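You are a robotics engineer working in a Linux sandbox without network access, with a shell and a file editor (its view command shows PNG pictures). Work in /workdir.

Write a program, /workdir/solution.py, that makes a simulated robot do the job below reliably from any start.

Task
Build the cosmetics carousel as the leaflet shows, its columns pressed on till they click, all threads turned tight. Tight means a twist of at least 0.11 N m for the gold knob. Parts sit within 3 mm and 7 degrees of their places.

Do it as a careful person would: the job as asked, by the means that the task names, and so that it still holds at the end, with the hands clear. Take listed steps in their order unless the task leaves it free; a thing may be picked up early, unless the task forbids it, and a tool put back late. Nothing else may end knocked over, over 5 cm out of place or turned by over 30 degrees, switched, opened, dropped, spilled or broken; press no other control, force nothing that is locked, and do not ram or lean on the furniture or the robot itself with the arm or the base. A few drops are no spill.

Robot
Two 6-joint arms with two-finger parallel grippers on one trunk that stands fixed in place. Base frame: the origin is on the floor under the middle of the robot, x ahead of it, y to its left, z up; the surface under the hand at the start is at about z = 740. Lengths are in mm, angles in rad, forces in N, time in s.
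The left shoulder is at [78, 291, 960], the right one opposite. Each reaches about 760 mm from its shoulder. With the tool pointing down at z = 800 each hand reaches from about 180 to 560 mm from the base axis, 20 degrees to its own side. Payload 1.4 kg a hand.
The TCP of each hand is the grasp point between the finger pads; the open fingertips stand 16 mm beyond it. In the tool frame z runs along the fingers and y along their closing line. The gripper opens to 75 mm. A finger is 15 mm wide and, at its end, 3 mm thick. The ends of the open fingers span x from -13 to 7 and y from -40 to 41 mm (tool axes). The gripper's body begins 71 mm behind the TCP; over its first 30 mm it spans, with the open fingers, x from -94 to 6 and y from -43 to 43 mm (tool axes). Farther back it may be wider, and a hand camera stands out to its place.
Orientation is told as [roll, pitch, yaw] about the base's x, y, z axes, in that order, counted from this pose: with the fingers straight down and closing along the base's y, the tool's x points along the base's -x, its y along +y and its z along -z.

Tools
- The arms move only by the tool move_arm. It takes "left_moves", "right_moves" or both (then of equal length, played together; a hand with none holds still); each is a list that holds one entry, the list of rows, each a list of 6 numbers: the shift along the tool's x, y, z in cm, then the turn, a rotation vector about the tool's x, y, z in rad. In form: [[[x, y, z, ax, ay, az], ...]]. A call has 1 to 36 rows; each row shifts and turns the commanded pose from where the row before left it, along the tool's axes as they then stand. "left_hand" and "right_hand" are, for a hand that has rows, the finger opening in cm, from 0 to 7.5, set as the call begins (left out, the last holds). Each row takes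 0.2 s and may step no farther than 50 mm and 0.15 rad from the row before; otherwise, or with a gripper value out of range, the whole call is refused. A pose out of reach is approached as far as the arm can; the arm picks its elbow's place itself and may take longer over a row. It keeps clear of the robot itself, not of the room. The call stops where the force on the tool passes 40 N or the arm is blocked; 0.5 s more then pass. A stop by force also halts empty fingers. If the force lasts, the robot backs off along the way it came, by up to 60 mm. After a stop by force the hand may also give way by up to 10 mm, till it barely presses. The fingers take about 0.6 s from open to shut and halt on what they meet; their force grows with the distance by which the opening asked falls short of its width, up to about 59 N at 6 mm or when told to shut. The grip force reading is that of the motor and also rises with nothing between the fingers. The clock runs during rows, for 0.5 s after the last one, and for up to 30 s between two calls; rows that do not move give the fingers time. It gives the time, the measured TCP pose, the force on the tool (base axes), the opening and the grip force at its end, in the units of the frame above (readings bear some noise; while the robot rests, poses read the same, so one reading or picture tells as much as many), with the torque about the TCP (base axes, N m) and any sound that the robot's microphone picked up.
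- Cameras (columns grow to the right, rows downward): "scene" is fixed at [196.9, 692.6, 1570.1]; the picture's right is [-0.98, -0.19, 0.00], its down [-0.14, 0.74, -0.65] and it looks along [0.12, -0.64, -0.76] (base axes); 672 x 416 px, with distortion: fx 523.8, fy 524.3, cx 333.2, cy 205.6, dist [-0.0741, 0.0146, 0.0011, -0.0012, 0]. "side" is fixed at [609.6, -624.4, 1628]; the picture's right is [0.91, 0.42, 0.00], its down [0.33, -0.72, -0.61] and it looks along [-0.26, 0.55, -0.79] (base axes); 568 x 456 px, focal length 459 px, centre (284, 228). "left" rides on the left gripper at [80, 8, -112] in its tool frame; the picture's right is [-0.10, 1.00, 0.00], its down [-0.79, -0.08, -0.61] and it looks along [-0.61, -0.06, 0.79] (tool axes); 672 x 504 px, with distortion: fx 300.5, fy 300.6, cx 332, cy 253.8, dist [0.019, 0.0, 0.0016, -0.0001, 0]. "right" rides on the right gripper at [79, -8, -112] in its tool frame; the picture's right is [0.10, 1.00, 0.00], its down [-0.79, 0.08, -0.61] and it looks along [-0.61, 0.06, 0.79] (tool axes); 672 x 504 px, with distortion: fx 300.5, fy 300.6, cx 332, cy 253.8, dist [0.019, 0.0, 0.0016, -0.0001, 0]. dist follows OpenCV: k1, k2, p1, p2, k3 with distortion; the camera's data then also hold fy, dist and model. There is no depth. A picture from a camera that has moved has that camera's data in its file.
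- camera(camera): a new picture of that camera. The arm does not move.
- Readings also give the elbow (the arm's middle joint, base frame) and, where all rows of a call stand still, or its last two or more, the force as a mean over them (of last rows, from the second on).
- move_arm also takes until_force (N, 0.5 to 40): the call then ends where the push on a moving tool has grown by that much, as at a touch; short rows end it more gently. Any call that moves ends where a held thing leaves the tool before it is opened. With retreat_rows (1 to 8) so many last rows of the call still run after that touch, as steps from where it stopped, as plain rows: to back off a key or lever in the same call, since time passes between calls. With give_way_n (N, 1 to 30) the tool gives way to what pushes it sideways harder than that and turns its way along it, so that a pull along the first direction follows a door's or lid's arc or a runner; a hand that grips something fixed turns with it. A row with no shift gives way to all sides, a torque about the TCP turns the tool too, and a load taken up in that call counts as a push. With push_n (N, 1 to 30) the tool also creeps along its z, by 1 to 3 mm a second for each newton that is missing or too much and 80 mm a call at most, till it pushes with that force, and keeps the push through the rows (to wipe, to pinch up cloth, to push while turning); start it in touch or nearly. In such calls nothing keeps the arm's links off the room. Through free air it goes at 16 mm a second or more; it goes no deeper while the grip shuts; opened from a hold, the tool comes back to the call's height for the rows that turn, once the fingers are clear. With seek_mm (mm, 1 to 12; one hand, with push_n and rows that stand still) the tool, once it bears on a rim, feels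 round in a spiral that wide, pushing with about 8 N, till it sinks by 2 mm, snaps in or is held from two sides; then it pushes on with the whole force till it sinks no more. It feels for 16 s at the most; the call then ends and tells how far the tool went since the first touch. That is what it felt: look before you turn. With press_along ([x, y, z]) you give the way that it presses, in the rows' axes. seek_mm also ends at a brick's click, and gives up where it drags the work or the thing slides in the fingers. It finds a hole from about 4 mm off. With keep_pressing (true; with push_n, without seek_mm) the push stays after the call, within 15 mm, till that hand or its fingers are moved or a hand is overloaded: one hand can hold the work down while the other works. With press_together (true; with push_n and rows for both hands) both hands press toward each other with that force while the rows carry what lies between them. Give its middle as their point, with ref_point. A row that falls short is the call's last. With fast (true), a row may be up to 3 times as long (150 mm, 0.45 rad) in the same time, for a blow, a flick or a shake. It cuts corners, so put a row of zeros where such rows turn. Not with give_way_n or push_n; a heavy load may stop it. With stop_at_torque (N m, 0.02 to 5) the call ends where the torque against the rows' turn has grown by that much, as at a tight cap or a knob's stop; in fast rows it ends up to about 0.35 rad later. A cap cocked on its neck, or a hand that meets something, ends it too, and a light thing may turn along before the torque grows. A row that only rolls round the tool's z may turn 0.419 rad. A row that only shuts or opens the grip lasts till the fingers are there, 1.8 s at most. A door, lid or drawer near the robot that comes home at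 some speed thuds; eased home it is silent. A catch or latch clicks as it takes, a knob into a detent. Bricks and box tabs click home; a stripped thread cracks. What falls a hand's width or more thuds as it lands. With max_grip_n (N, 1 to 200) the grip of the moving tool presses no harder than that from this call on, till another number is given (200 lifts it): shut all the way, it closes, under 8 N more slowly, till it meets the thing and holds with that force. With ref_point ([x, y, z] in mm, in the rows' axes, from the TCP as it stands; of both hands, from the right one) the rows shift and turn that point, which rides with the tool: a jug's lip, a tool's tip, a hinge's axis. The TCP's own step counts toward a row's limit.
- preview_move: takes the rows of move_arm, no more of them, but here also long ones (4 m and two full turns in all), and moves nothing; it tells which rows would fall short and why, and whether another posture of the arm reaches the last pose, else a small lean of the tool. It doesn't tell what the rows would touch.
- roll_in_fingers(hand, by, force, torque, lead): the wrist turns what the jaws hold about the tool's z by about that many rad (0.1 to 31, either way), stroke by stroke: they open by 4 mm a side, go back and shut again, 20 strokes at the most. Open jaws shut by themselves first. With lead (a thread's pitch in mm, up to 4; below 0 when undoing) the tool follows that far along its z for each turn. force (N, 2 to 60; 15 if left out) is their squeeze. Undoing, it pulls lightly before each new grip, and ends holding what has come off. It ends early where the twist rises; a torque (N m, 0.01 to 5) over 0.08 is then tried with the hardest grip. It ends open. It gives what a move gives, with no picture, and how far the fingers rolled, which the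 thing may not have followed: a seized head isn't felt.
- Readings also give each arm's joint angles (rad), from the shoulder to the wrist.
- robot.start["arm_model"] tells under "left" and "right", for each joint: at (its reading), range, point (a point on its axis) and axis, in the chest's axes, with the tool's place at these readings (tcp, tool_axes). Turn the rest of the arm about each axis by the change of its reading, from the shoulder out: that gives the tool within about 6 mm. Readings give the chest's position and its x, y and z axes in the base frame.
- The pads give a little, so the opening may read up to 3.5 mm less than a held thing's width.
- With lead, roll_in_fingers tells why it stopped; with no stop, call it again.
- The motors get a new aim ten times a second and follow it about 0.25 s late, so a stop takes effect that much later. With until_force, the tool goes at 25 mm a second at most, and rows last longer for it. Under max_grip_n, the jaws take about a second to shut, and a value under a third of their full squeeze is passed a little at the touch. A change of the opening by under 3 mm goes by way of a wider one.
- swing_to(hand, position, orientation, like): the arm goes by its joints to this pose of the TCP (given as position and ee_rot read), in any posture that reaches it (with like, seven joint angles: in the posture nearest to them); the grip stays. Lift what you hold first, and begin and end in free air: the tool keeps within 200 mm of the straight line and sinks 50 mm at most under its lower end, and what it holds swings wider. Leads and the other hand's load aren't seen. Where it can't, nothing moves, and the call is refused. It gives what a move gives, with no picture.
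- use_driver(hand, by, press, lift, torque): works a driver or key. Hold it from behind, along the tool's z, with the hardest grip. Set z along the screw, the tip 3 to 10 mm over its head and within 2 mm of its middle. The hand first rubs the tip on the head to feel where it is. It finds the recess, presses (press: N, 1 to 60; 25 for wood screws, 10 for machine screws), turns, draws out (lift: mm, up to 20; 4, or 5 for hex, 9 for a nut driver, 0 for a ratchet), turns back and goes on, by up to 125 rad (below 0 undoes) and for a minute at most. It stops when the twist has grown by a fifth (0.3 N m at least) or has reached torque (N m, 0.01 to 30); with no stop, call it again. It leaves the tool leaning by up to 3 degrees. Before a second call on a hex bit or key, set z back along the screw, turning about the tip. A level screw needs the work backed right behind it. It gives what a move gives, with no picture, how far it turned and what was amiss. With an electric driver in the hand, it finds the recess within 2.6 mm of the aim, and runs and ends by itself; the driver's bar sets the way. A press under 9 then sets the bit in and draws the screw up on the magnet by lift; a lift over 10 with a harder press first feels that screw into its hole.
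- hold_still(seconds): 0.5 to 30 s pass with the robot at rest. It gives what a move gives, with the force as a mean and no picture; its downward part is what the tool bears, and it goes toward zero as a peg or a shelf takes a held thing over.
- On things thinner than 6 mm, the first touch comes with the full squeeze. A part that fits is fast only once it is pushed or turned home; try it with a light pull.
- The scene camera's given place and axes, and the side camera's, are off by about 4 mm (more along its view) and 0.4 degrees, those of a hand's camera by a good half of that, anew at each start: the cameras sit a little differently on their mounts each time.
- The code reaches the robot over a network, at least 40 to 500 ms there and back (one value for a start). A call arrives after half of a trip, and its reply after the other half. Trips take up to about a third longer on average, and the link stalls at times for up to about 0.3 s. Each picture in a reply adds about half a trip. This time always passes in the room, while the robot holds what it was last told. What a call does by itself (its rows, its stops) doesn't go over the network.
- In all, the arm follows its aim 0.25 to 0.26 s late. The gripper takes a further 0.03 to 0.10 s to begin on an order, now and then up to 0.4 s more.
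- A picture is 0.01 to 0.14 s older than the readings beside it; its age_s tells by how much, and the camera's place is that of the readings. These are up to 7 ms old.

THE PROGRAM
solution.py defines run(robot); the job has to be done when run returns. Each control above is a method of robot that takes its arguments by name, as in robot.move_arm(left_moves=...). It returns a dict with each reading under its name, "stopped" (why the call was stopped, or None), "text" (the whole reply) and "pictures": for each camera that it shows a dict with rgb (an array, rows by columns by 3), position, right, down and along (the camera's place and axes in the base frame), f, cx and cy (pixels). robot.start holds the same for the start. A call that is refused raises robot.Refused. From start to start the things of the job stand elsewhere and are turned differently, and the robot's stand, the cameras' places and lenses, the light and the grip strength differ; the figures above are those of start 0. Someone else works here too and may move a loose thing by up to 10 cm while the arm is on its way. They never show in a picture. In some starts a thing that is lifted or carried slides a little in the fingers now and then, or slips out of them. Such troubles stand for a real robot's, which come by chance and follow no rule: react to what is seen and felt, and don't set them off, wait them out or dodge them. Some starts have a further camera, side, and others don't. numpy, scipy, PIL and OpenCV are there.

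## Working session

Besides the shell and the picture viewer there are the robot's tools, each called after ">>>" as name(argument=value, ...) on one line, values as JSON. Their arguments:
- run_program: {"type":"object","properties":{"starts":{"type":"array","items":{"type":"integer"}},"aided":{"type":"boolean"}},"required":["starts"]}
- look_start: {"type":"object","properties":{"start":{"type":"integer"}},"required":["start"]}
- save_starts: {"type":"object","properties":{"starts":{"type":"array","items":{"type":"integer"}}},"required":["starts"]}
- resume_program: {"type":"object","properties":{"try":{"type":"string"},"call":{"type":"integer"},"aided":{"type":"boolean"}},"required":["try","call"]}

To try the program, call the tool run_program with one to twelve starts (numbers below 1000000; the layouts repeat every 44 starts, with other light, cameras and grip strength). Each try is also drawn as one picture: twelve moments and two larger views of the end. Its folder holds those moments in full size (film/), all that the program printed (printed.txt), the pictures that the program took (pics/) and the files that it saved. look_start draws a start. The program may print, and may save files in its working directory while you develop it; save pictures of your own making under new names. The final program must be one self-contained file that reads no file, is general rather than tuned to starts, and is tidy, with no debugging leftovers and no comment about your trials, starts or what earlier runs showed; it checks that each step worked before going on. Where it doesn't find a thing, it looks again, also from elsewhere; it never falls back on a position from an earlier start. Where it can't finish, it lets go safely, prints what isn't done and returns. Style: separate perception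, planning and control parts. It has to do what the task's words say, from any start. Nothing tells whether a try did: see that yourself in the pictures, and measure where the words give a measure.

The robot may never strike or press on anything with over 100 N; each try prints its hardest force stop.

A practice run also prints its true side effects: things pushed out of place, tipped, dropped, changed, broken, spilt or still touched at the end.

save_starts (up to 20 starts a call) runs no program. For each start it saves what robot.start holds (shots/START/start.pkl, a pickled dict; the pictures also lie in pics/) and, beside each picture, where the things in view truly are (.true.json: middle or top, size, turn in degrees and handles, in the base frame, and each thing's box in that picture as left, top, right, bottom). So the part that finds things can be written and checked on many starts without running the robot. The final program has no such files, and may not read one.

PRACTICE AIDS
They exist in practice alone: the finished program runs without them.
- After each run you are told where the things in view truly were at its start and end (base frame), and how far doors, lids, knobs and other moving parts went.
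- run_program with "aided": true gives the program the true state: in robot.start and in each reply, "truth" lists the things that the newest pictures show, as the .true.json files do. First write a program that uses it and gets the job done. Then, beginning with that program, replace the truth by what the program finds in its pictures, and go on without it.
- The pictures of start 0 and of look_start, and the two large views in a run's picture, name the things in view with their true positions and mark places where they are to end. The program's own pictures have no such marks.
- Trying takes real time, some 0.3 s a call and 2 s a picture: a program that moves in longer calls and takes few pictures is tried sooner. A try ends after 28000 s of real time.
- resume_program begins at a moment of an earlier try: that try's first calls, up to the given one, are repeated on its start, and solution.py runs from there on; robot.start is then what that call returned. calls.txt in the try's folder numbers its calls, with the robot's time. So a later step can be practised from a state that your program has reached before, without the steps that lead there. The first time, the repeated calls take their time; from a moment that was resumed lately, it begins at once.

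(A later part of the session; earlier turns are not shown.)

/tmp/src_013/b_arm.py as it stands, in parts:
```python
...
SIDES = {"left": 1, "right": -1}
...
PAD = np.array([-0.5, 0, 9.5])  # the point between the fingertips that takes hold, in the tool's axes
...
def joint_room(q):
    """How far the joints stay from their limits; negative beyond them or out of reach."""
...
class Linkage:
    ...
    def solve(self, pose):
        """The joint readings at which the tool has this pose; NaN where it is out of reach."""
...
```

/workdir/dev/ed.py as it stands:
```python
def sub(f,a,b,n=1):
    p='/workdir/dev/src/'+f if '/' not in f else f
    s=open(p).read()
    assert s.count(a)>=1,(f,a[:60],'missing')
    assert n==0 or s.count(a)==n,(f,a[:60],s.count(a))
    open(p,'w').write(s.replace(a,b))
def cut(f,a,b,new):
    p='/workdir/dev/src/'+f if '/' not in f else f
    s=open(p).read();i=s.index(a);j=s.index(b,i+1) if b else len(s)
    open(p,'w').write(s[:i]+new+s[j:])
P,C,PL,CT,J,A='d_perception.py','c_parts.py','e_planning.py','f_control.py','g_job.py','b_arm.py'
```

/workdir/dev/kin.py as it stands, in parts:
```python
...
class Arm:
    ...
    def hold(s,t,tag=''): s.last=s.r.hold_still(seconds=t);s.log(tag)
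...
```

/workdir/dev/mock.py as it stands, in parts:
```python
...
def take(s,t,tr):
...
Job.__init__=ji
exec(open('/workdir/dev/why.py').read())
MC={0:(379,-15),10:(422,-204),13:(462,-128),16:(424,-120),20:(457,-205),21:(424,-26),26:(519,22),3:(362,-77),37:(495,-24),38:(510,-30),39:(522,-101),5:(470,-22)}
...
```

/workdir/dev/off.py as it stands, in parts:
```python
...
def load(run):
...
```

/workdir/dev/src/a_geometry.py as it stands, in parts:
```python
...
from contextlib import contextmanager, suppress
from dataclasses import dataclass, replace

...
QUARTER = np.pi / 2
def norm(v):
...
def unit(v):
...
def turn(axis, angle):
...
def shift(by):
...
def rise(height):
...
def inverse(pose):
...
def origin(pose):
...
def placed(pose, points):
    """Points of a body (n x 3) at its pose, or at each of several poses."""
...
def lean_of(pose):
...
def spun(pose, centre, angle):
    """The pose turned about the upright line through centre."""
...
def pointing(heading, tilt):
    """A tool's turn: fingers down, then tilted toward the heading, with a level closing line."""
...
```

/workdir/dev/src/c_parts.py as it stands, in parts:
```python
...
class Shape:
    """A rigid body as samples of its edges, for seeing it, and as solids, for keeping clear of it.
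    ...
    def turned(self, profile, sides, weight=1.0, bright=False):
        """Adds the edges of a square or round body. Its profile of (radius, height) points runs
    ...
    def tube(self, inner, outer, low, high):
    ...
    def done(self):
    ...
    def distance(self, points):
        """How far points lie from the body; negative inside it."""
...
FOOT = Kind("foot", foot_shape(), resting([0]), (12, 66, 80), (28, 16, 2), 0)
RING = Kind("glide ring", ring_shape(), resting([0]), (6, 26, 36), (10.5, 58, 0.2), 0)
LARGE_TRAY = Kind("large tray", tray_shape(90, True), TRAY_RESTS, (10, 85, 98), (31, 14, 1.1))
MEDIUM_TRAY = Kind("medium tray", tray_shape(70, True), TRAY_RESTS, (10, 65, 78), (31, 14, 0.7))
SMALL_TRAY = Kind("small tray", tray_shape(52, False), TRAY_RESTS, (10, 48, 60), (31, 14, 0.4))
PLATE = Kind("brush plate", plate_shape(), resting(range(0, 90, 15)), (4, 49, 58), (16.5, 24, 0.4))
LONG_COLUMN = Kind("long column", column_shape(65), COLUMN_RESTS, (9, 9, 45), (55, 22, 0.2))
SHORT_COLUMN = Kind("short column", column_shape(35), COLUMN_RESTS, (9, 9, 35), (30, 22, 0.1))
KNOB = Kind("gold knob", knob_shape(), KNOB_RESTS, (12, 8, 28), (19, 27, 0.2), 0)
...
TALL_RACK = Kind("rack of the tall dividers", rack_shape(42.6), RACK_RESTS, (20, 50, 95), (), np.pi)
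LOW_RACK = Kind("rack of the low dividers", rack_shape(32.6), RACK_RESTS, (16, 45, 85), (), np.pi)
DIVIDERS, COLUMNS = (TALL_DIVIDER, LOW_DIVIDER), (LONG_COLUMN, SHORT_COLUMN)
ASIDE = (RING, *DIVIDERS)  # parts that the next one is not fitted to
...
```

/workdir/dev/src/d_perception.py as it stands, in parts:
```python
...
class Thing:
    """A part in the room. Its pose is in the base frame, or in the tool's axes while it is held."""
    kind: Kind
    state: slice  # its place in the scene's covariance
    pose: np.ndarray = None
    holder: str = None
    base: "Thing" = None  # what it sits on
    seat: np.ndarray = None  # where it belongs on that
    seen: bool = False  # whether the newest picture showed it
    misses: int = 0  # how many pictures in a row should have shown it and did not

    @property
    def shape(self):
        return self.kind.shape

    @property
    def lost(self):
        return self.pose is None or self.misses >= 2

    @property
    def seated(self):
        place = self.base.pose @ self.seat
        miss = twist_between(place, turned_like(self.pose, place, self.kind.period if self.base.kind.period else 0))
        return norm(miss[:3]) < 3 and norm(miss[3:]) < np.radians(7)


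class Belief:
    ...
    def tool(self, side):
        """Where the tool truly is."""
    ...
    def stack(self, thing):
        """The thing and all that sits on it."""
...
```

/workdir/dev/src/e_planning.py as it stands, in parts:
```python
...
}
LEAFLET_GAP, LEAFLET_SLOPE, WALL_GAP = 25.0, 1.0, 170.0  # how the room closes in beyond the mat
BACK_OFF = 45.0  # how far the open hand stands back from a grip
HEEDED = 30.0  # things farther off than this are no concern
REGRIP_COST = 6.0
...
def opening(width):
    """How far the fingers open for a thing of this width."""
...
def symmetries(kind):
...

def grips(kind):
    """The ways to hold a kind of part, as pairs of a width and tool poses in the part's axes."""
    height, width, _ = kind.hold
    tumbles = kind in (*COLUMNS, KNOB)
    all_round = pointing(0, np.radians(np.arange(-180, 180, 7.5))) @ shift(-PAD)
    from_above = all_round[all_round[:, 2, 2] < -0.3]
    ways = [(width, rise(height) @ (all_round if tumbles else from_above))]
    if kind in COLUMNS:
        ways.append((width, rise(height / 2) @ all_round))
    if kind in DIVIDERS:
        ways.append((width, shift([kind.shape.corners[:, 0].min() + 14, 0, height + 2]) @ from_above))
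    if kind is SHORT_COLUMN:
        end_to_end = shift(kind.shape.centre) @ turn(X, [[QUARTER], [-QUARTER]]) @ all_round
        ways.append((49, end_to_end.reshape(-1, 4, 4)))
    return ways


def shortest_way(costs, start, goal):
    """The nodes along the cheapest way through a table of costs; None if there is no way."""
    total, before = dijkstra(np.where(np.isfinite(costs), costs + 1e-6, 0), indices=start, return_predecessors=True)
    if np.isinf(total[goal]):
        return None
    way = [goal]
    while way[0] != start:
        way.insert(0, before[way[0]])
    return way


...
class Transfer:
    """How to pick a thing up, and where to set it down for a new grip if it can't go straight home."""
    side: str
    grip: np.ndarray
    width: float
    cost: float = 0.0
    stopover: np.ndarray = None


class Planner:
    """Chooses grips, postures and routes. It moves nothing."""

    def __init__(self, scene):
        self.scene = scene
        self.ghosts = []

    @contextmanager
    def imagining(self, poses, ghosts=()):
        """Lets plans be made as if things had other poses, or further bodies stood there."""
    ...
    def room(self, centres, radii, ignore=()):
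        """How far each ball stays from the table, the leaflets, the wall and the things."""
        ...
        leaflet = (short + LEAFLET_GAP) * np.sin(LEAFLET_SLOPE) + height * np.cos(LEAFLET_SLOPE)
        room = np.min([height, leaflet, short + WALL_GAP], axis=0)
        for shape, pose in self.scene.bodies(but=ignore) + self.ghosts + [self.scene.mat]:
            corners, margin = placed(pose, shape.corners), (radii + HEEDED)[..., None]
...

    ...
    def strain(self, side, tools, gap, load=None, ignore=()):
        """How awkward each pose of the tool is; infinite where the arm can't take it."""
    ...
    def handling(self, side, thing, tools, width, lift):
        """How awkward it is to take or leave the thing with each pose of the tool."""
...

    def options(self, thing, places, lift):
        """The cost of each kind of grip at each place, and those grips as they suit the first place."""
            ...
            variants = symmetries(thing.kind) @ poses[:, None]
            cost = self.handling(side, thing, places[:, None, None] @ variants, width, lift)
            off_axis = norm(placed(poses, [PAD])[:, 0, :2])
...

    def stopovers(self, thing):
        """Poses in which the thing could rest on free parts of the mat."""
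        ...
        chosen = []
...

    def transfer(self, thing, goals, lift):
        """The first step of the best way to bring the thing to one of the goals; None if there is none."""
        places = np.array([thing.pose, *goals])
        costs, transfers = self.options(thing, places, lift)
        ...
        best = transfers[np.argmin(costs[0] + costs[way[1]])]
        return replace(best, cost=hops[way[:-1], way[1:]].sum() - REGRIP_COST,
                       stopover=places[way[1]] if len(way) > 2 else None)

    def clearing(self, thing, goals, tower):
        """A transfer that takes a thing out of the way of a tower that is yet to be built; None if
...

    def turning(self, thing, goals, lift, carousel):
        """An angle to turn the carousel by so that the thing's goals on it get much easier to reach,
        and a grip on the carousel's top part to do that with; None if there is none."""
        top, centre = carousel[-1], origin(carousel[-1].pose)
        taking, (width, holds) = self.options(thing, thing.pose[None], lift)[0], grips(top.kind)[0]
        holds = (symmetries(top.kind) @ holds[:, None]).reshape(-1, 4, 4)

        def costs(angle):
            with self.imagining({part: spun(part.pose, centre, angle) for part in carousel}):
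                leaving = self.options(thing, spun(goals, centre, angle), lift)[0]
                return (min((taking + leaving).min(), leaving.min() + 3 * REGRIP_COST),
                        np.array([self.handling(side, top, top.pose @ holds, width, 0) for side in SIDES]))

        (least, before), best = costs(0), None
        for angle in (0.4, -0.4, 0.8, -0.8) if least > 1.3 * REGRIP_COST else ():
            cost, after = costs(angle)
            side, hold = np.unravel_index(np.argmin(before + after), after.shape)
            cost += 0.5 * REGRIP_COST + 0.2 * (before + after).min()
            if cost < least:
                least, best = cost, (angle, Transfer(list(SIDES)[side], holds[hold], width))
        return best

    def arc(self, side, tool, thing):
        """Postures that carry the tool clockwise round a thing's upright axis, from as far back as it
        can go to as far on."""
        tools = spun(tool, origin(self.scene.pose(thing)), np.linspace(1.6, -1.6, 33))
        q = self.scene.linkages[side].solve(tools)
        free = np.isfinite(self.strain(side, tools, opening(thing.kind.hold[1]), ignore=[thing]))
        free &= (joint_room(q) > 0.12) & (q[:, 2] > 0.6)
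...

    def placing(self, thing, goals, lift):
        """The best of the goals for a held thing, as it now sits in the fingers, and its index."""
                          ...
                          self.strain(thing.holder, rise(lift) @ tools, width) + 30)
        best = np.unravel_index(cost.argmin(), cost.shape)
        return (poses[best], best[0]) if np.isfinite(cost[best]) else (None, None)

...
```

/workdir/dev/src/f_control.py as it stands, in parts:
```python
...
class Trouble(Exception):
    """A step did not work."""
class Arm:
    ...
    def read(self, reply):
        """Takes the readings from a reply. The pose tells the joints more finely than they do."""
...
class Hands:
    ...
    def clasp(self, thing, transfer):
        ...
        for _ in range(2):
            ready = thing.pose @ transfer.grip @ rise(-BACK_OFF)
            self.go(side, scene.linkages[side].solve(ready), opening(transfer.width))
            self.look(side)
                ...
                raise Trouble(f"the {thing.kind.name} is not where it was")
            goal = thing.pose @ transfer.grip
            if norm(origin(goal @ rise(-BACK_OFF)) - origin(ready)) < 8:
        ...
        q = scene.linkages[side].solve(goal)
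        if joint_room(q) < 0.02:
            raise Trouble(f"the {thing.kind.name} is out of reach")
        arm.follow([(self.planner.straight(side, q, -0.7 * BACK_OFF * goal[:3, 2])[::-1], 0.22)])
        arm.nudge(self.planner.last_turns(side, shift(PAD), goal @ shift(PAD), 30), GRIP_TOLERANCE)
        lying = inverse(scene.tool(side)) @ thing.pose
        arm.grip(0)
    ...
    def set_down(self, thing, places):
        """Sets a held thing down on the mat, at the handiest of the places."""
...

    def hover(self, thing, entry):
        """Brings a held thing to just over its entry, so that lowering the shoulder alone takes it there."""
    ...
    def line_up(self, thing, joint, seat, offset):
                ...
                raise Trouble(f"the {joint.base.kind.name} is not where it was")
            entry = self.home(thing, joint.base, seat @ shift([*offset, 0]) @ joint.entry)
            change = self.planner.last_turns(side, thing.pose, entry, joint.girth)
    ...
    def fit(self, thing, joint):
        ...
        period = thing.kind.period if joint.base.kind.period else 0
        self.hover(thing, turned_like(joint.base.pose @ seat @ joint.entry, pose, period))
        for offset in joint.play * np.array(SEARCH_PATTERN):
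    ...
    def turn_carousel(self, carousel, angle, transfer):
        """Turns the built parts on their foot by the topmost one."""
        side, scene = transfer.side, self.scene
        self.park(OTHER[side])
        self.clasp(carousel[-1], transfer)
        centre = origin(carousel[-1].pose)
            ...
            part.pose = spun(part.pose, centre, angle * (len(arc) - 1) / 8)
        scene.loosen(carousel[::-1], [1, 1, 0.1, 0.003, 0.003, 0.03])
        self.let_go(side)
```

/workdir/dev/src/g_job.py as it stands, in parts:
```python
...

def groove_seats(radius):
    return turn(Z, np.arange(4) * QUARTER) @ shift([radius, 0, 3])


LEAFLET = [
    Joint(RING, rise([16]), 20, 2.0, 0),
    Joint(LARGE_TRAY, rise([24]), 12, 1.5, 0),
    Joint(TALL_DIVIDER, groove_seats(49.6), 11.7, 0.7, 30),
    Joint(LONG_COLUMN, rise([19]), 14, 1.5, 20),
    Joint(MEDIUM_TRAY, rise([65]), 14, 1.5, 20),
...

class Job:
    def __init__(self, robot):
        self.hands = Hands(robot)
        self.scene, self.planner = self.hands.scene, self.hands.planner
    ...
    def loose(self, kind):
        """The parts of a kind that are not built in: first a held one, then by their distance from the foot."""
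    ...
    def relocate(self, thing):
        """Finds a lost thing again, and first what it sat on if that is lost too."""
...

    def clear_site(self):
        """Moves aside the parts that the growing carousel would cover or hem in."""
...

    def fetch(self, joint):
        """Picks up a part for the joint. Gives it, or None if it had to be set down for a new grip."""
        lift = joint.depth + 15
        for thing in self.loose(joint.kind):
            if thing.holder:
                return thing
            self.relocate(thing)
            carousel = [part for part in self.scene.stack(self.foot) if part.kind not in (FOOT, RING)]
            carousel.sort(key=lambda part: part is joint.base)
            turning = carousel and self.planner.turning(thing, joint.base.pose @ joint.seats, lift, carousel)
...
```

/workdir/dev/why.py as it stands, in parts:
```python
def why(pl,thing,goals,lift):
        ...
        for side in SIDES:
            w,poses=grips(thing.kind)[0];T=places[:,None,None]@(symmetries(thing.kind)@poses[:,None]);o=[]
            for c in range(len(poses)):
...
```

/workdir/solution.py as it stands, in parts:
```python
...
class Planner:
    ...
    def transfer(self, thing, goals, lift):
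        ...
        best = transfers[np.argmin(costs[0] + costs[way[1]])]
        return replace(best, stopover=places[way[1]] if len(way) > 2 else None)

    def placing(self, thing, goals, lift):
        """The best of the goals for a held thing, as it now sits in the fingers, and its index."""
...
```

View /workdir/dev/m.png

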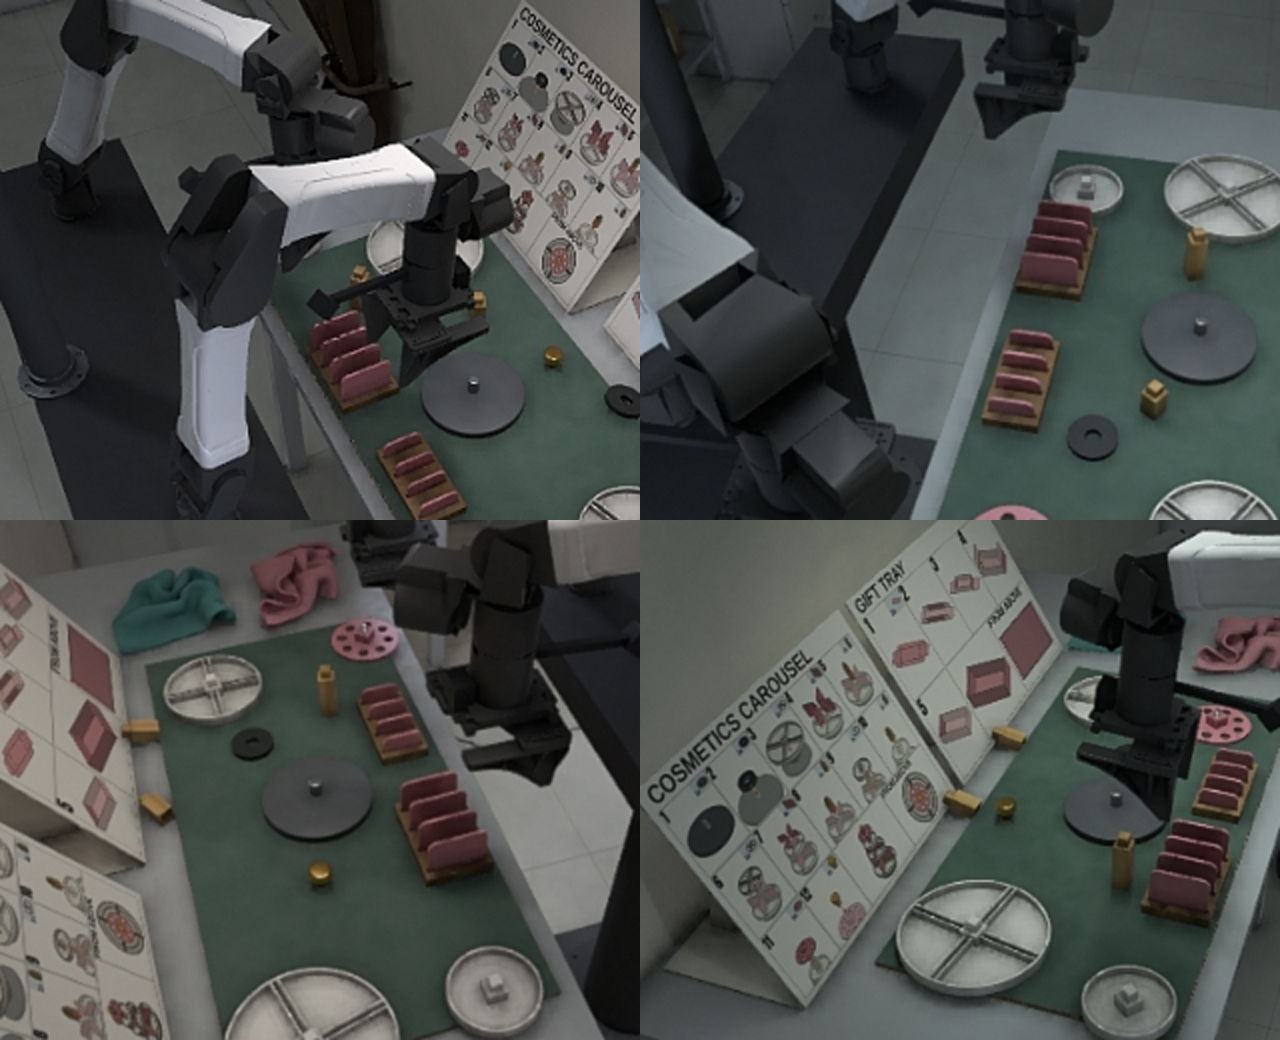

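```bash
cd /workdir; python - <<'EOF'
exec(open('/workdir/dev/ed.py').read())
sub(PL,'''        room = np.min([height, leaflet, short + WALL_GAP], axis=0)
''','''        room = np.min([height + BRUSH, leaflet, short + WALL_GAP], axis=0)
''')
sub(PL,'self.ghosts + [self.scene.mat]','self.ghosts + [(mat, rise(-BRUSH) @ mat_pose)]')
sub(PL,'BACK_OFF = 45.0','BRUSH = 1.5  # how far a plan may take the fingertips into the mat or the table\nBACK_OFF = 45.0')
EOF
cat > dev/mockall.sh <<'EOF'
python dev/mock.py 0 3 5 10 13 16 > /tmp/m1 2>&1 & python dev/mock.py 20 21 26 37 38 39 > /tmp/m2 2>&1; wait; cat /tmp/m1 /tmp/m2 | awk '!s[$0]++' | cut -c1-250 | head -50
EOF
sh dev/mockall.sh
```

```text
The carousel is built.
0 7 cpu 655 s 242 69 grR0 ltL8 tdL0 tdL0 tdR0 tdL8 lcR12 mtR7 ldR15 ldR7 ldR7 ldR7 scR22 stL15 scR15 bpR23
3 13 cpu 707 s 269 74 grR1 scR8> scR0> ltL8 tdR0 tdR0 tdL8 tdR0 lcR0 mtR7 ldR15 ldR7 ldR0 ldR0 scR7 stL14 scR7 bpR15
5 7 cpu 725 s 268 72 grR15 lcR45> ltL15 tdL8 tdL8 tdR15 tdL23 lcR23 mtR30 ldL15 ldR22 ldL22 ldL22 scR30 stL24 scR38 bpR38
10 8 cpu 635 s 240 71 grR1 ltR23 tdR0 tdR0 tdR0 tdR0 lcR30> lcR37 mtR15 ldR15 ldR7 ldR7 ldR7 scR8 stR15 scR8 bpR15
13 9 cpu 663 s 248 71 grR8 scR35> ltL30 tdR0 tdR0 tdR8 tdR8 lcR22 mtR15 ldR15 ldR15 ldR0 ldR7 scR7 stR30 scL37 bpR15
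16 9 cpu 642 s 243 71 grR0 scR25> ltL23 tdR0 tdR0 tdR7 tdR7 lcR8 mtR15 ldR7 ldR7 ldR7 ldR7 scR15 stR23 scL30 bpR15
   pick l [ 642. -316.  748.] ...................
   pick r [ 642. -316.  748.] ...............[O34][O34][O34][O54]
   place l [ 462. -208.  764.] ..............l++[O32][O32]
   place r [ 462. -208.  764.] [O23][O23]+++++++++++++++[O31][O31]
Trying again: no hand can bring the glide ring to its place.
Not done: the glide ring could not be put in its place.
20 10 cpu 33 s 16 6 
   pick l [ 610. -234.  751.] ................................................
   pick r [ 610. -234.  751.] ........................................[O34][O34][O34][O33][O32][O32][O32].
   place l [500. -18. 929.] ..............+++++bb.......l++++++.............
   place r [500. -18. 929.] ............................l++++++.............
Trying again: no hand can bring the short column to its place.
Not done: the short column could not be put in its place.
21 27 cpu 649 s 245 70 grR15 ltL23 tdL15 tdR8 tdL7 tdR23 lcR45 mtR23 ldR15 ldR15 ldL22 ldR0> ldR30 scL30 stR30
Trying again: the place of the low divider is out of reach.
Not done: the low divider could not be put in its place.
26 9 cpu 544 s 198 54 grR37 lcL53> scL45> scR53> ltL23 tdL15 tdL15 tdL30 tdL30 lcL22 mtR30 ldL23 ldL23 ldL30
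   pick l [670.  29. 750.] ..........................................[O31][O31][O31]...
   pick r [670.  29. 750.] ...........................................[O31][O31]...
   place l [489. -29. 875.] ...........................l+++++++.............
   place r [489. -29. 875.] ................+++++++b..b++++++++.............
   place l [489. -29. 929.] ............................+++++++.............
   place r [489. -29. 929.] ................++++++b....b+++++++.............
37 24 cpu 700 s 261 74 grR15 ltL23 tdR8 tdL15 tdR23 tdL30 lcL23 mtR23 ldR15 ldL23 ldR30 ldR30 scR44> scR15> scR38 stL30
   pick l [ 691. -146.  751.] ................................................
   pick r [ 691. -146.  751.] ..........................................[O31][O32][O32][O32]..
   place l [574. -19. 929.] ..............................+++++.............
   place r [574. -19. 929.] ..............................+++++.............
38 19 cpu 663 s 240 66 grR30 ltL30 tdL23 tdR23 tdL45 tdR45 lcL37 mtR37 ldL30 ldR30 ldL45 ldR45 scR45 stL45
   pick l [ 710. -135.  751.] ................................................
   pick r [ 710. -135.  751.] ................................................
   place l [ 518. -105.  875.] ..............................+++++.............
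   place r [ 518. -105.  875.] ................++++++++..+++++++++.............
   place l [ 518. -105.  929.] ..............................l++++.............
   place r [ 518. -105.  929.] ................++++++b....++++++++.............
39 20 cpu 644 s 246 72 grR15 ltL38 tdR8 tdR8 tdR23 tdR23 lcR15 mtR23 ldR15 ldR15 ldR23 ldR23 scR41> scR15> scR38 stR45
```

```bash
cd /workdir; python - <<'EOF'
exec(open('/workdir/dev/off.py').read())
MC={0:(379,-15),10:(422,-204),13:(462,-128),16:(424,-120),20:(457,-205),21:(424,-26),26:(519,22),3:(362,-77),37:(495,-24),38:(510,-30),39:(522,-101),5:(470,-22)}
K=[FOOT,LARGE_TRAY,MEDIUM_TRAY,PLATE,TALL_RACK,LOW_RACK,SMALL_TRAY,RING,LONG_COLUMN,SHORT_COLUMN,SHORT_COLUMN,KNOB]
for s in MC:
    d=pickle.load(open(f'/workdir/dev/sur/011_start{s}.sur','rb'));P=d['poses'];print(s,origin(P[0]).round(),'edge',MC[s][0]+180,list(d) if s==0 else '')
    for k,p in zip(K,P):
        if p is None:print('   lost',k.name)
        elif lean_of(p)>.1 and k is not SMALL_TRAY:
            c=placed(p,k.shape.corners);print('  ',k.name,placed(p,[k.shape.centre])[0].round(),'axis',p[:3,2],'side z',p[2,:2],'maxx',c[:,0].max().round(),'minz',c[:,2].min().round())
EOF
```

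```text
0 [376. -18. 748.] edge 559 ['poses', 'err', 'cov']
   gold knob [ 242. -233.  760.] axis [0.03 0.11 0.99] side z [-0.03 -0.11] maxx 255.0 minz 747.0
10 [ 417. -206.  748.] edge 602 
   long column [ 629. -324.  772.] axis [0.79 0.03 0.61] side z [-0.79 -0.02] maxx 664.0 minz 739.0
13 [ 459. -131.  748.] edge 642 
   short column [ 664. -154.  752.] axis [1.   0.03 0.09] side z [-1. -0.] maxx 688.0 minz 739.0
16 [ 429. -117.  748.] edge 604 
   short column [ 625. -177.  752.] axis [1.   0.03 0.04] side z [-1.   -0.07] maxx 650.0 minz 740.0
   gold knob [ 644. -269.  747.] axis [-0.44  0.13  0.89] side z [ 0.44 -0.14] maxx 656.0 minz 733.0
20 [ 462. -208.  748.] edge 637 
   lost small tray
   glide ring [ 643. -316.  751.] axis [ 0.28 -0.    0.96] side z [-0.28  0.01] maxx 671.0 minz 740.0
   long column [ 656. -360.  767.] axis [ 0.47 -0.8  -0.37] side z [-0.92 -0.16] maxx 681.0 minz 746.0
   lost short column
21 [500. -17. 748.] edge 604 
   short column [ 626. -252.  751.] axis [ 0.67 -0.74 -0.01] side z [-1.    0.01] maxx 647.0 minz 740.0
26 [515.  19. 748.] edge 699 
3 [359. -80. 748.] edge 542 
37 [489. -29. 748.] edge 675 
   short column [693.  29. 757.] axis [0.96 0.   0.26] side z [-0.96 -0.  ] maxx 718.0 minz 740.0
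   short column [ 693. -141.  756.] axis [0.97 0.   0.24] side z [-0.97  0.02] maxx 718.0 minz 739.0
   lost gold knob
38 [575. -19. 748.] edge 690 
   short column [ 712. -158.  754.] axis [ 0.86 -0.49  0.12] side z [-0.99  0.08] maxx 736.0 minz 739.0
   gold knob [729. -35. 747.] axis [-0.39 -0.06  0.92] side z [0.38 0.1 ] maxx 740.0 minz 733.0
39 [ 518. -104.  748.] edge 702 
   short column [ 722. -156.  751.] axis [ 0.52 -0.85  0.01] side z [-1.    0.03] maxx 741.0 minz 739.0
   short column [ 726. -299.  753.] axis [ 0.98 -0.02  0.2 ] side z [-0.98  0.  ] maxx 751.0 minz 738.0
   lost gold knob
5 [476.  33. 748.] edge 650 
   long column [680. -49. 769.] axis [ 0.87 -0.02  0.5 ] side z [-0.86 -0.04] maxx 717.0 minz 740.0
   gold knob [ 447. -170.  759.] axis [-0.08  0.07  0.99] side z [ 0.07 -0.08] maxx 459.0 minz 746.0
```

```bash
cd /workdir; python - <<'EOF'
exec(open('/workdir/dev/ed.py').read())
sub(PL,'= 25.0, 1.0, 170.0','= 35.0, 1.0, 170.0')
sub('a_geometry.py','dataclass, replace','dataclass, field, replace')
sub(PL,'''    stopover: np.ndarray = None
''','''    stopover: np.ndarray = None
    skew: np.ndarray = field(default_factory=lambda: np.eye(4))  # how the closing fingers will turn the thing
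    extra: float = 0.0  # how much wider they must open for that
''')
sub(PL,'def options(self, thing, places, lift):','def options(self, thing, places, lift, extra=0.0):')
sub(PL,'places[:, None, None] @ variants, width, lift)','places[:, None, None] @ variants, width + extra, lift)')
sub(PL,'''    def stopovers(self''','''    def pickings(self, thing, lift):
        """The cost of each kind of grip on the thing where it is, and those grips. A column may be taken
        askew, as it turns square to the fingers when they close."""
        (costs,), transfers = self.options(thing, thing.pose[None], lift)
        middle = placed(thing.pose, [thing.shape.centre])[0]
        for angle in (0.35, -0.35, 0.7, -0.7) if thing.kind in COLUMNS else ():
            pose = spun(thing.pose, middle, angle)
            extra = 38 * abs(angle)
            (skew_costs,), skewed = self.options(thing, pose[None], lift, extra)
            for i in np.flatnonzero(skew_costs + 4 * abs(angle) < costs):
                if skewed[i].width == thing.kind.hold[1]:
                    costs[i] = skew_costs[i] + 4 * abs(angle)
                    transfers[i] = replace(skewed[i], skew=inverse(thing.pose) @ pose, extra=extra)
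        return costs, transfers

    def stopovers(self''')
cut(PL,'        places = np.array([thing.pose, *goals])','        hops = ','''        costs, transfers = self.pickings(thing, lift)
        places, costs = [thing.pose, goals[0]], np.array([costs, self.options(thing, goals, lift)[0].min(axis=0)])
        if costs.sum(axis=0).min() > 2 * REGRIP_COST and thing.kind not in DIVIDERS:
            places = np.r_[places, self.stopovers(thing)]
            costs = np.r_[costs, self.options(thing, places, 25)[0][2:]]
''')
cut(PL,'    def clearing(','    def turning(','''    def in_the_way(self, thing, tower):
        """Whether a tower that is yet to be built would cover the thing, or make it hard to take."""
        apart = norm(placed(inverse(tower[1]) @ thing.pose, thing.shape.corners)[:, :2]).min()
        with self.imagining({}, [tower]):
            later = self.pickings(thing, 25)[0].min()
        return apart < tower[0].corners[:, 0].max() + 7 or later > self.pickings(thing, 25)[0].min() + REGRIP_COST

    def aside(self, thing, tower):
        """A transfer to where the thing is out of the tower's way and handy to take; None if there is none."""
        now, transfers = self.pickings(thing, 25)
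        with self.imagining({}, [tower]):
            places = np.r_[[thing.pose], self.stopovers(thing)]
            there = self.options(thing, places, 25)[0]
        costs = (now + there).min(axis=1) + there.min(axis=1) + REGRIP_COST * lean_of(places)
        costs[0] = np.inf
        if np.isinf(costs.min()):
            return None
        return replace(transfers[np.argmin(now + there[costs.argmin()])], stopover=places[costs.argmin()])

''')
sub(PL,'taking, (width, holds) = self.options(thing, thing.pose[None], lift)[0]','taking, (width, holds) = self.pickings(thing, lift)[0]')
sub(CT,'ready = thing.pose @ transfer.grip @','ready = thing.pose @ transfer.skew @ transfer.grip @')
sub(CT,'goal = thing.pose @ transfer.grip','goal = thing.pose @ transfer.skew @ transfer.grip')
sub(CT,'solve(ready), opening(transfer.width))','solve(ready), opening(transfer.width + transfer.extra))')
sub(CT,'lying = inverse(scene.tool(side)) @ thing.pose','lying = inverse(scene.tool(side)) @ thing.pose @ transfer.skew')
cut(J,'    def clear_site','    def fetch','''    def move_aside(self, thing):
        """Sets a part down where it is out of the way; tells whether there was such a place."""
        transfer = self.planner.aside(thing, (room_filled(LEAFLET), self.foot.pose))
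        if transfer:
            self.hands.take(thing, transfer)
            self.hands.set_down(thing, [transfer.stopover])
        return bool(transfer)

    def clear_site(self):
        """Moves aside the parts that the growing carousel would cover or hem in."""
        for count, joint in enumerate(LEAFLET):
            for thing in self.loose(joint.kind) if joint.kind not in (*ASIDE, LARGE_TRAY) else ():
                with suppress(Trouble):
                    self.relocate(thing)
                if not thing.lost and self.planner.in_the_way(thing, (room_filled(LEAFLET[:count]), self.foot.pose)):
                    self.move_aside(thing)

    def make_room(self, thing):
        """Moves aside the nearest loose part that crowds a thing; tells whether it did."""
        built = self.scene.stack(self.foot)
        apart = {other: other.shape.distance(placed(inverse(other.pose) @ thing.pose, thing.shape.corners)).min()
                 for other in self.scene.things
                 if not other.lost and not other.base and other.kind.hold and other not in (thing, *built)}
        return any(self.move_aside(other) for other in sorted(apart, key=apart.get) if apart[other] < HEEDED)

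''')
sub(J,'''        for thing in self.loose(joint.kind):
            thing.misses += 2
''','''        for thing in self.loose(joint.kind):
            if self.make_room(thing):
                return None
            thing.misses += 2
''')
sub(J,'''

class Job:''','''

def room_filled(joints):
    """The room that the parts of these steps fill, however the carousel is turned."""
    base, room = np.eye(4), Shape()
    for joint in joints:
        corners = placed(base @ joint.seats[0], joint.kind.shape.corners)
        room.tube(0, norm(corners[:, :2]).max(), corners[:, 2].min(), corners[:, 2].max())
        base = base if joint.kind in ASIDE else base @ joint.seats[0]
    return room.done()


class Job:''')
sub(CT,'''        if joint_room(q) < 0.02:
            raise Trouble(f"the place''','''        if joint_room(q) < 0:
            raise Trouble(f"the place''')
EOF
sh dev/mockall.sh
```

```text
The carousel is built.
0 11 cpu 655 s 242 69 grR0 ltL8 tdL0 tdL0 tdR0 tdL8 lcR12 mtR7 ldR15 ldR7 ldR7 ldR7 scR22 stL15 scR15 bpR23
3 22 cpu 702 s 267 74 grR1 scR8> scL0> ltL8 tdR0 tdR0 tdL8 tdR0 lcR0 mtR7 ldR15 ldR7 ldR0 ldR0 scR7 stL14 scR15 bpR15
5 14 cpu 725 s 268 72 grR15 ltL15 tdL8 tdL8 tdR15 tdL23 lcR45> lcR30 mtR30 ldL15 ldR22 ldL22 ldL22 scR30 stL24 scR38 bpR38
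10 14 cpu 635 s 240 71 grR1 ltR23 tdR0 tdR0 tdR0 tdR0 lcR30> lcR37 mtR15 ldR15 ldR7 ldR7 ldR7 scR8 stR15 scR8 bpR15
13 20 cpu 649 s 243 71 grR8 scR35> ltL30 tdR0 tdR0 tdR8 tdR8 lcR22 mtR15 ldR15 ldR15 ldR0 ldR7 scR7 stR30 scR15 bpR15
16 20 cpu 643 s 243 71 grR0 scR25> ltL23 tdR0 tdR0 tdR7 tdR7 lcR8 mtR15 ldR7 ldR7 ldR7 ldR7 scR15 stR23 scL37 bpR15
   pick l [ 642. -316.  748.] ...................
   pick r [ 642. -316.  748.] ...............[C52][C52][C52][O54]
   place l [ 462. -208.  764.] ..............l++[O32][O32]
   place r [ 462. -208.  764.] [O23][O23]+++++++++++++++[O31][O31]
Trying again: the small tray is nowhere to be seen.
Not done: the small tray could not be put in its place.
20 101 cpu 955 s 358 123 lcR32> grR29 ltR38 tdR0 tdR8 tdR0 tdR0 lcL38 mtR15 ldR15 ldR15 ldR7 ldR0 scR15
   pick l [ 290. -175.  752.] [O10][O9][O9][O29][O29][O29][B26]+++b+[O32][O31][O31][O31][O31][O30][O30]
   pick r [ 290. -175.  752.] ...b++++++++[O32][O31][O31]....
   place l [539. -24. 859.] .............l+++++
   place r [539. -24. 859.] .............++++++
Trying again: no hand can bring the low divider to its place.
Not done: the low divider could not be put in its place.
21 10 cpu 485 s 183 53 grR15 ltL23 tdL15 tdR8 tdL7 tdR23 lcR45 mtR23 ldR15 ldR15 ldL22
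Trying again: the place of the low divider is out of reach.
26 9 cpu 463 s 169 48 grR37 scL45> ltL23 tdL15 tdL15 tdL30 tdL30 lcL53 mtR30 ldL23 ldL23 ldL30
37 13 cpu 786 s 284 77 grR15 ltL23 tdR8 tdL15 tdR23 tdL30 lcL23 mtR23 ldR15 ldL23 ldR30 ldR30 scL53> scR44> scL38 stL30 scR30 bpR30
38 15 cpu 794 s 284 77 grR30 ltL30 tdL23 tdR23 tdL45 tdR45 lcL37 mtR37 ldL30 ldR30 ldL45 ldR45 scR45 stL45 scR45> scR23> scR23 @scR45 bpR45
   pick l [ 710. -135.  751.] ................................................
   pick r [ 710. -135.  751.] ................................................
   place l [ 518. -105.  875.] ..............................+++++.............
   place r [ 518. -105.  875.] ................++++++++..+++++++++.............
   place l [ 518. -105.  929.] ..............................l++++.............
   place r [ 518. -105.  929.] ................++++++b....++++++++.............
Trying again: no hand can bring the short column to its place.
Not done: the short column could not be put in its place.
39 28 cpu 644 s 246 72 grR15 ltL38 tdR8 tdR8 tdR23 tdR23 lcR15 mtR23 ldR15 ldR15 ldR23 ldR23 scR41> scR15> scR38 stR45
```

```bash
cd /workdir; python - <<'EOF'
exec(open('/workdir/dev/ed.py').read())
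sub('a_geometry.py','dataclass, field, replace','dataclass, replace')
cut(PL,'    cost: float = 0.0','class Planner','''    skew: float = 0.0  # by how much the hand comes askew; the thing turns square as the fingers close
    stopover: np.ndarray = None

    def tool(self, pose):
        """The tool's pose for taking the thing at this pose."""
        tool = pose @ self.grip
        return spun(tool, placed(tool, [PAD])[..., 0, :], self.skew) if self.skew else tool

    @property
    def span(self):
        return self.width + 38 * abs(self.skew)


''')
cut(PL,'    def options(','    def stopovers(','''    def options(self, thing, places, lift, skew=0.0):
        """The cost of each kind of grip at each place, and those grips as they suit the first place."""
        costs, transfers = [], []
        for side, (width, poses, drawback) in itertools.product(SIDES, grips(thing.kind)):
            every = Transfer(side, symmetries(thing.kind) @ poses[:, None], width, skew * (width < 30))
            cost = self.handling(side, thing, every.tool(places[:, None, None]), every.span, lift)
            costs.append(cost.min(axis=2) + drawback + 4 * abs(skew))
            transfers += [replace(every, grip=alike[best]) for alike, best in zip(every.grip, cost[0].argmin(axis=1))]
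        return np.hstack(costs), transfers

    def pickings(self, thing, lift):
        """The cost of each kind of grip on the thing where it is, and those grips."""
        skews = (0, 0.35, -0.35, 0.7, -0.7, 1, -1) if thing.kind in COLUMNS else (0,)
        costs, transfers = zip(*(self.options(thing, thing.pose[None], lift, skew) for skew in skews))
        costs = np.vstack(costs)
        return costs.min(axis=0), [transfers[best][i] for i, best in enumerate(costs.argmin(axis=0))]

''')
cut(PL,'        return replace(best, cost=','    def in_the_way','        return replace(best, stopover=places[way[1]] if len(way) > 2 else None)\n\n')
cut(PL,'def grips(kind):','def shortest_way','''def grips(kind):
    """The ways to hold a kind of part: each a width, tool poses in the part's axes, and a drawback."""
    height, width, _ = kind.hold
    all_round = pointing(0, np.radians(np.arange(-180, 180, 7.5))) @ shift(-PAD)
    from_above = all_round[all_round[:, 2, 2] < -0.3]
    ways = [(width, rise(height) @ (all_round if kind in (*COLUMNS, KNOB) else from_above), 0)]
    if kind in COLUMNS:
        ways += [(width, rise(0.6 * height) @ all_round, 0.2), (width, rise(6) @ all_round, 1)]
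    if kind in DIVIDERS:
        ways.append((width, shift([kind.shape.corners[:, 0].min() + 14, 0, height + 2]) @ from_above, 0.5))
    if kind is SHORT_COLUMN:
        end_to_end = shift(kind.shape.centre) @ turn(X, [[QUARTER], [-QUARTER]]) @ all_round
        ways.append((49, end_to_end.reshape(-1, 4, 4), 1))
    return ways


''')
cut(PL,'    def turning(','    def arc(','''    def turning(self, thing, goals, lift, carousel):
        """An angle to turn the carousel by so that the thing's goals on it get much easier to reach,
        and a grip on the carousel's top part to do that with; None if there is none."""
        top, centre = carousel[0], origin(carousel[0].pose)
        width, holds, _ = grips(top.kind)[0]
        holds = (symmetries(top.kind) @ holds[:, None]).reshape(-1, 4, 4)
        sides = [side for side in SIDES if side != thing.holder]
        taking = None if thing.holder else self.pickings(thing, lift)[0]

        def costs(angle):
            turned = spun(goals, centre, angle)
            with self.imagining({part: spun(part.pose, centre, angle) for part in carousel}):
                holding = np.array([self.handling(side, top, top.pose @ holds, width, 0) for side in sides])
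                if thing.holder:
                    return min(self.leavings(thing, turned, lift)[0].min(), 99), holding
                leaving = self.options(thing, turned, lift)[0]
                return min((taking + leaving).min(), 3 * (leaving.min() + REGRIP_COST), 99), holding

        (least, before), best = costs(0), None
        for angle in (0.4, -0.4, 0.8, -0.8, 1.2, -1.2, 1.6, -1.6) if least > 1.3 * REGRIP_COST else ():
            cost, after = costs(angle)
            side, hold = np.unravel_index(np.argmin(before + after), after.shape)
            cost += 0.4 * REGRIP_COST + 0.1 * (before + after).min()
            if cost < least:
                least, best = cost, (angle, Transfer(sides[side], holds[hold], width))
        return best

''')
cut(PL,'    def placing(','        best = np.unravel_index(cost.argmin()','''    def leavings(self, thing, goals, lift):
        """The cost of leaving a held thing, as it sits in the fingers, in each way at each goal; and those poses."""
        poses = np.array(goals)[:, None] @ symmetries(thing.kind)
        width = self.scene.arms[thing.holder].gap + 2
        tools = poses @ inverse(thing.pose)
        return np.minimum(self.handling(thing.holder, thing, rise(3) @ tools, width, lift - 3),
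                          self.strain(thing.holder, rise(lift) @ tools, width) + 30), poses

    def placing(self, thing, goals, lift):
        """The best of the goals for a held thing, and its index."""
        cost, poses = self.leavings(thing, goals, lift)
''')
sub(CT,'carousel[-1]','carousel[0]',0);sub(CT,'carousel[::-1]','carousel');sub(J,'part is joint.base)','part is not joint.base)')
sub(CT,'''by the topmost one."""''','''by the topmost one, which comes first."""''')
cut(J,'''
    @property
    def entry''','\n\ndef groove','')
sub(CT,'''    def hover(self''','''    def entry(self, side, joint, seat):
        """How a part stands on its base as it begins to go in. The shoulder lowers it on a slant, so a
        divider on the near side has its inner end raised, to pass the hub."""
        place = joint.base.pose @ seat
        near = place[:3, 0] @ unit(origin(self.scene.linkages[side].base - place)) > 0.2
        return seat @ rise(joint.depth) @ (rise(1.5) @ turn(Y, 0.05) if near and joint.kind in DIVIDERS else np.eye(4))

    def hover(self''')
sub(CT,'seat @ shift([*offset, 0]) @ joint.entry)','self.entry(side, joint, seat @ shift([*offset, 0])))')
sub(CT,'joint.base.pose @ seat @ joint.entry','joint.base.pose @ self.entry(side, joint, seat)')
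sub(CT,'seat @ joint.entry','self.entry(side, joint, seat)')
sub('/workdir/dev/why.py','w,poses=','w,poses,_=')
EOF
sh dev/mockall.sh | grep -v place
```

```text
Traceback (most recent call last):
  File "/workdir/dev/mock.py", line 55, in <module>
    try:run(R)
        ~~~^^^
  File "/tmp/sol_4228.py", line 2129, in run
    job.build()
    ~~~~~~~~~^^
  File "/tmp/sol_4228.py", line 2112, in build
    self.mount(joint)
    ~~~~~~~~~~^^^^^^^
  File "/tmp/sol_4228.py", line 2092, in mount
    thing = self.fetch(joint)
  File "/tmp/sol_4228.py", line 2077, in fetch
    self.hands.take(thing, transfer)
    ~~~~~~~~~~~~~~~^^^^^^^^^^^^^^^^^
  File "/tmp/sol_4228.py", line 1745, in take
    lying = self.clasp(thing, transfer)
  File "/workdir/dev/mock.py", line 38, in take
    R.width=tr.width-1;OUT.append('@'*(t in s.scene.stack(JOB.foot))+''.join(w[0] for w in t.kind.name.split())+tr.side[0].upper()+'%.0f'%np.degrees(np.pi-lean_of(t.pose@tr.grip))+('>' if tr.stopover is not None else ''));return _t(s,t,tr)
                                                                                                                                                                                                                                     ~~^^^^^^^^
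  File "/tmp/sol_4228.py", line 1719, in clasp
    ready = thing.pose @ transfer.skew @ transfer.grip @ rise(-BACK_OFF)
            ~~~~~~~~~~~^~~~~~~~~~~~~~~
ValueError: matmul: Input operand 1 does not have enough dimensions (has 0, gufunc core with signature (n?,k),(k,m?)->(n?,m?) requires 1)
0 0 cpu 7 s 2 0 grR0
3 0 cpu 9 s 2 0 grR1
5 0 cpu 7 s 2 0 grR15
10 0 cpu 8 s 2 0 grR1
13 0 cpu 8 s 2 0 grR8
16 0 cpu 9 s 2 0 grR0
  File "/tmp/sol_4229.py", line 2129, in run
  File "/tmp/sol_4229.py", line 2112, in build
  File "/tmp/sol_4229.py", line 2092, in mount
  File "/tmp/sol_4229.py", line 2082, in fetch
    if self.make_room(thing):
       ~~~~~~~~~~~~~~^^^^^^^
  File "/tmp/sol_4229.py", line 2061, in make_room
    return any(self.move_aside(other) for other in sorted(apart, key=apart.get) if apart[other] < HEEDED)
  File "/tmp/sol_4229.py", line 2061, in <genexpr>
               ~~~~~~~~~~~~~~~^^^^^^^
  File "/tmp/sol_4229.py", line 2042, in move_aside
  File "/tmp/sol_4229.py", line 1745, in take
  File "/tmp/sol_4229.py", line 1719, in clasp
  File "/tmp/sol_4229.py", line 2077, in fetch
   pick l [ 642. -316.  748.] ...................
   pick r [ 642. -316.  748.] ...............[C52][C52][C52][O54]
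20 4 cpu 8 s 2 0 lcR32>
21 0 cpu 7 s 2 0 grR15
```

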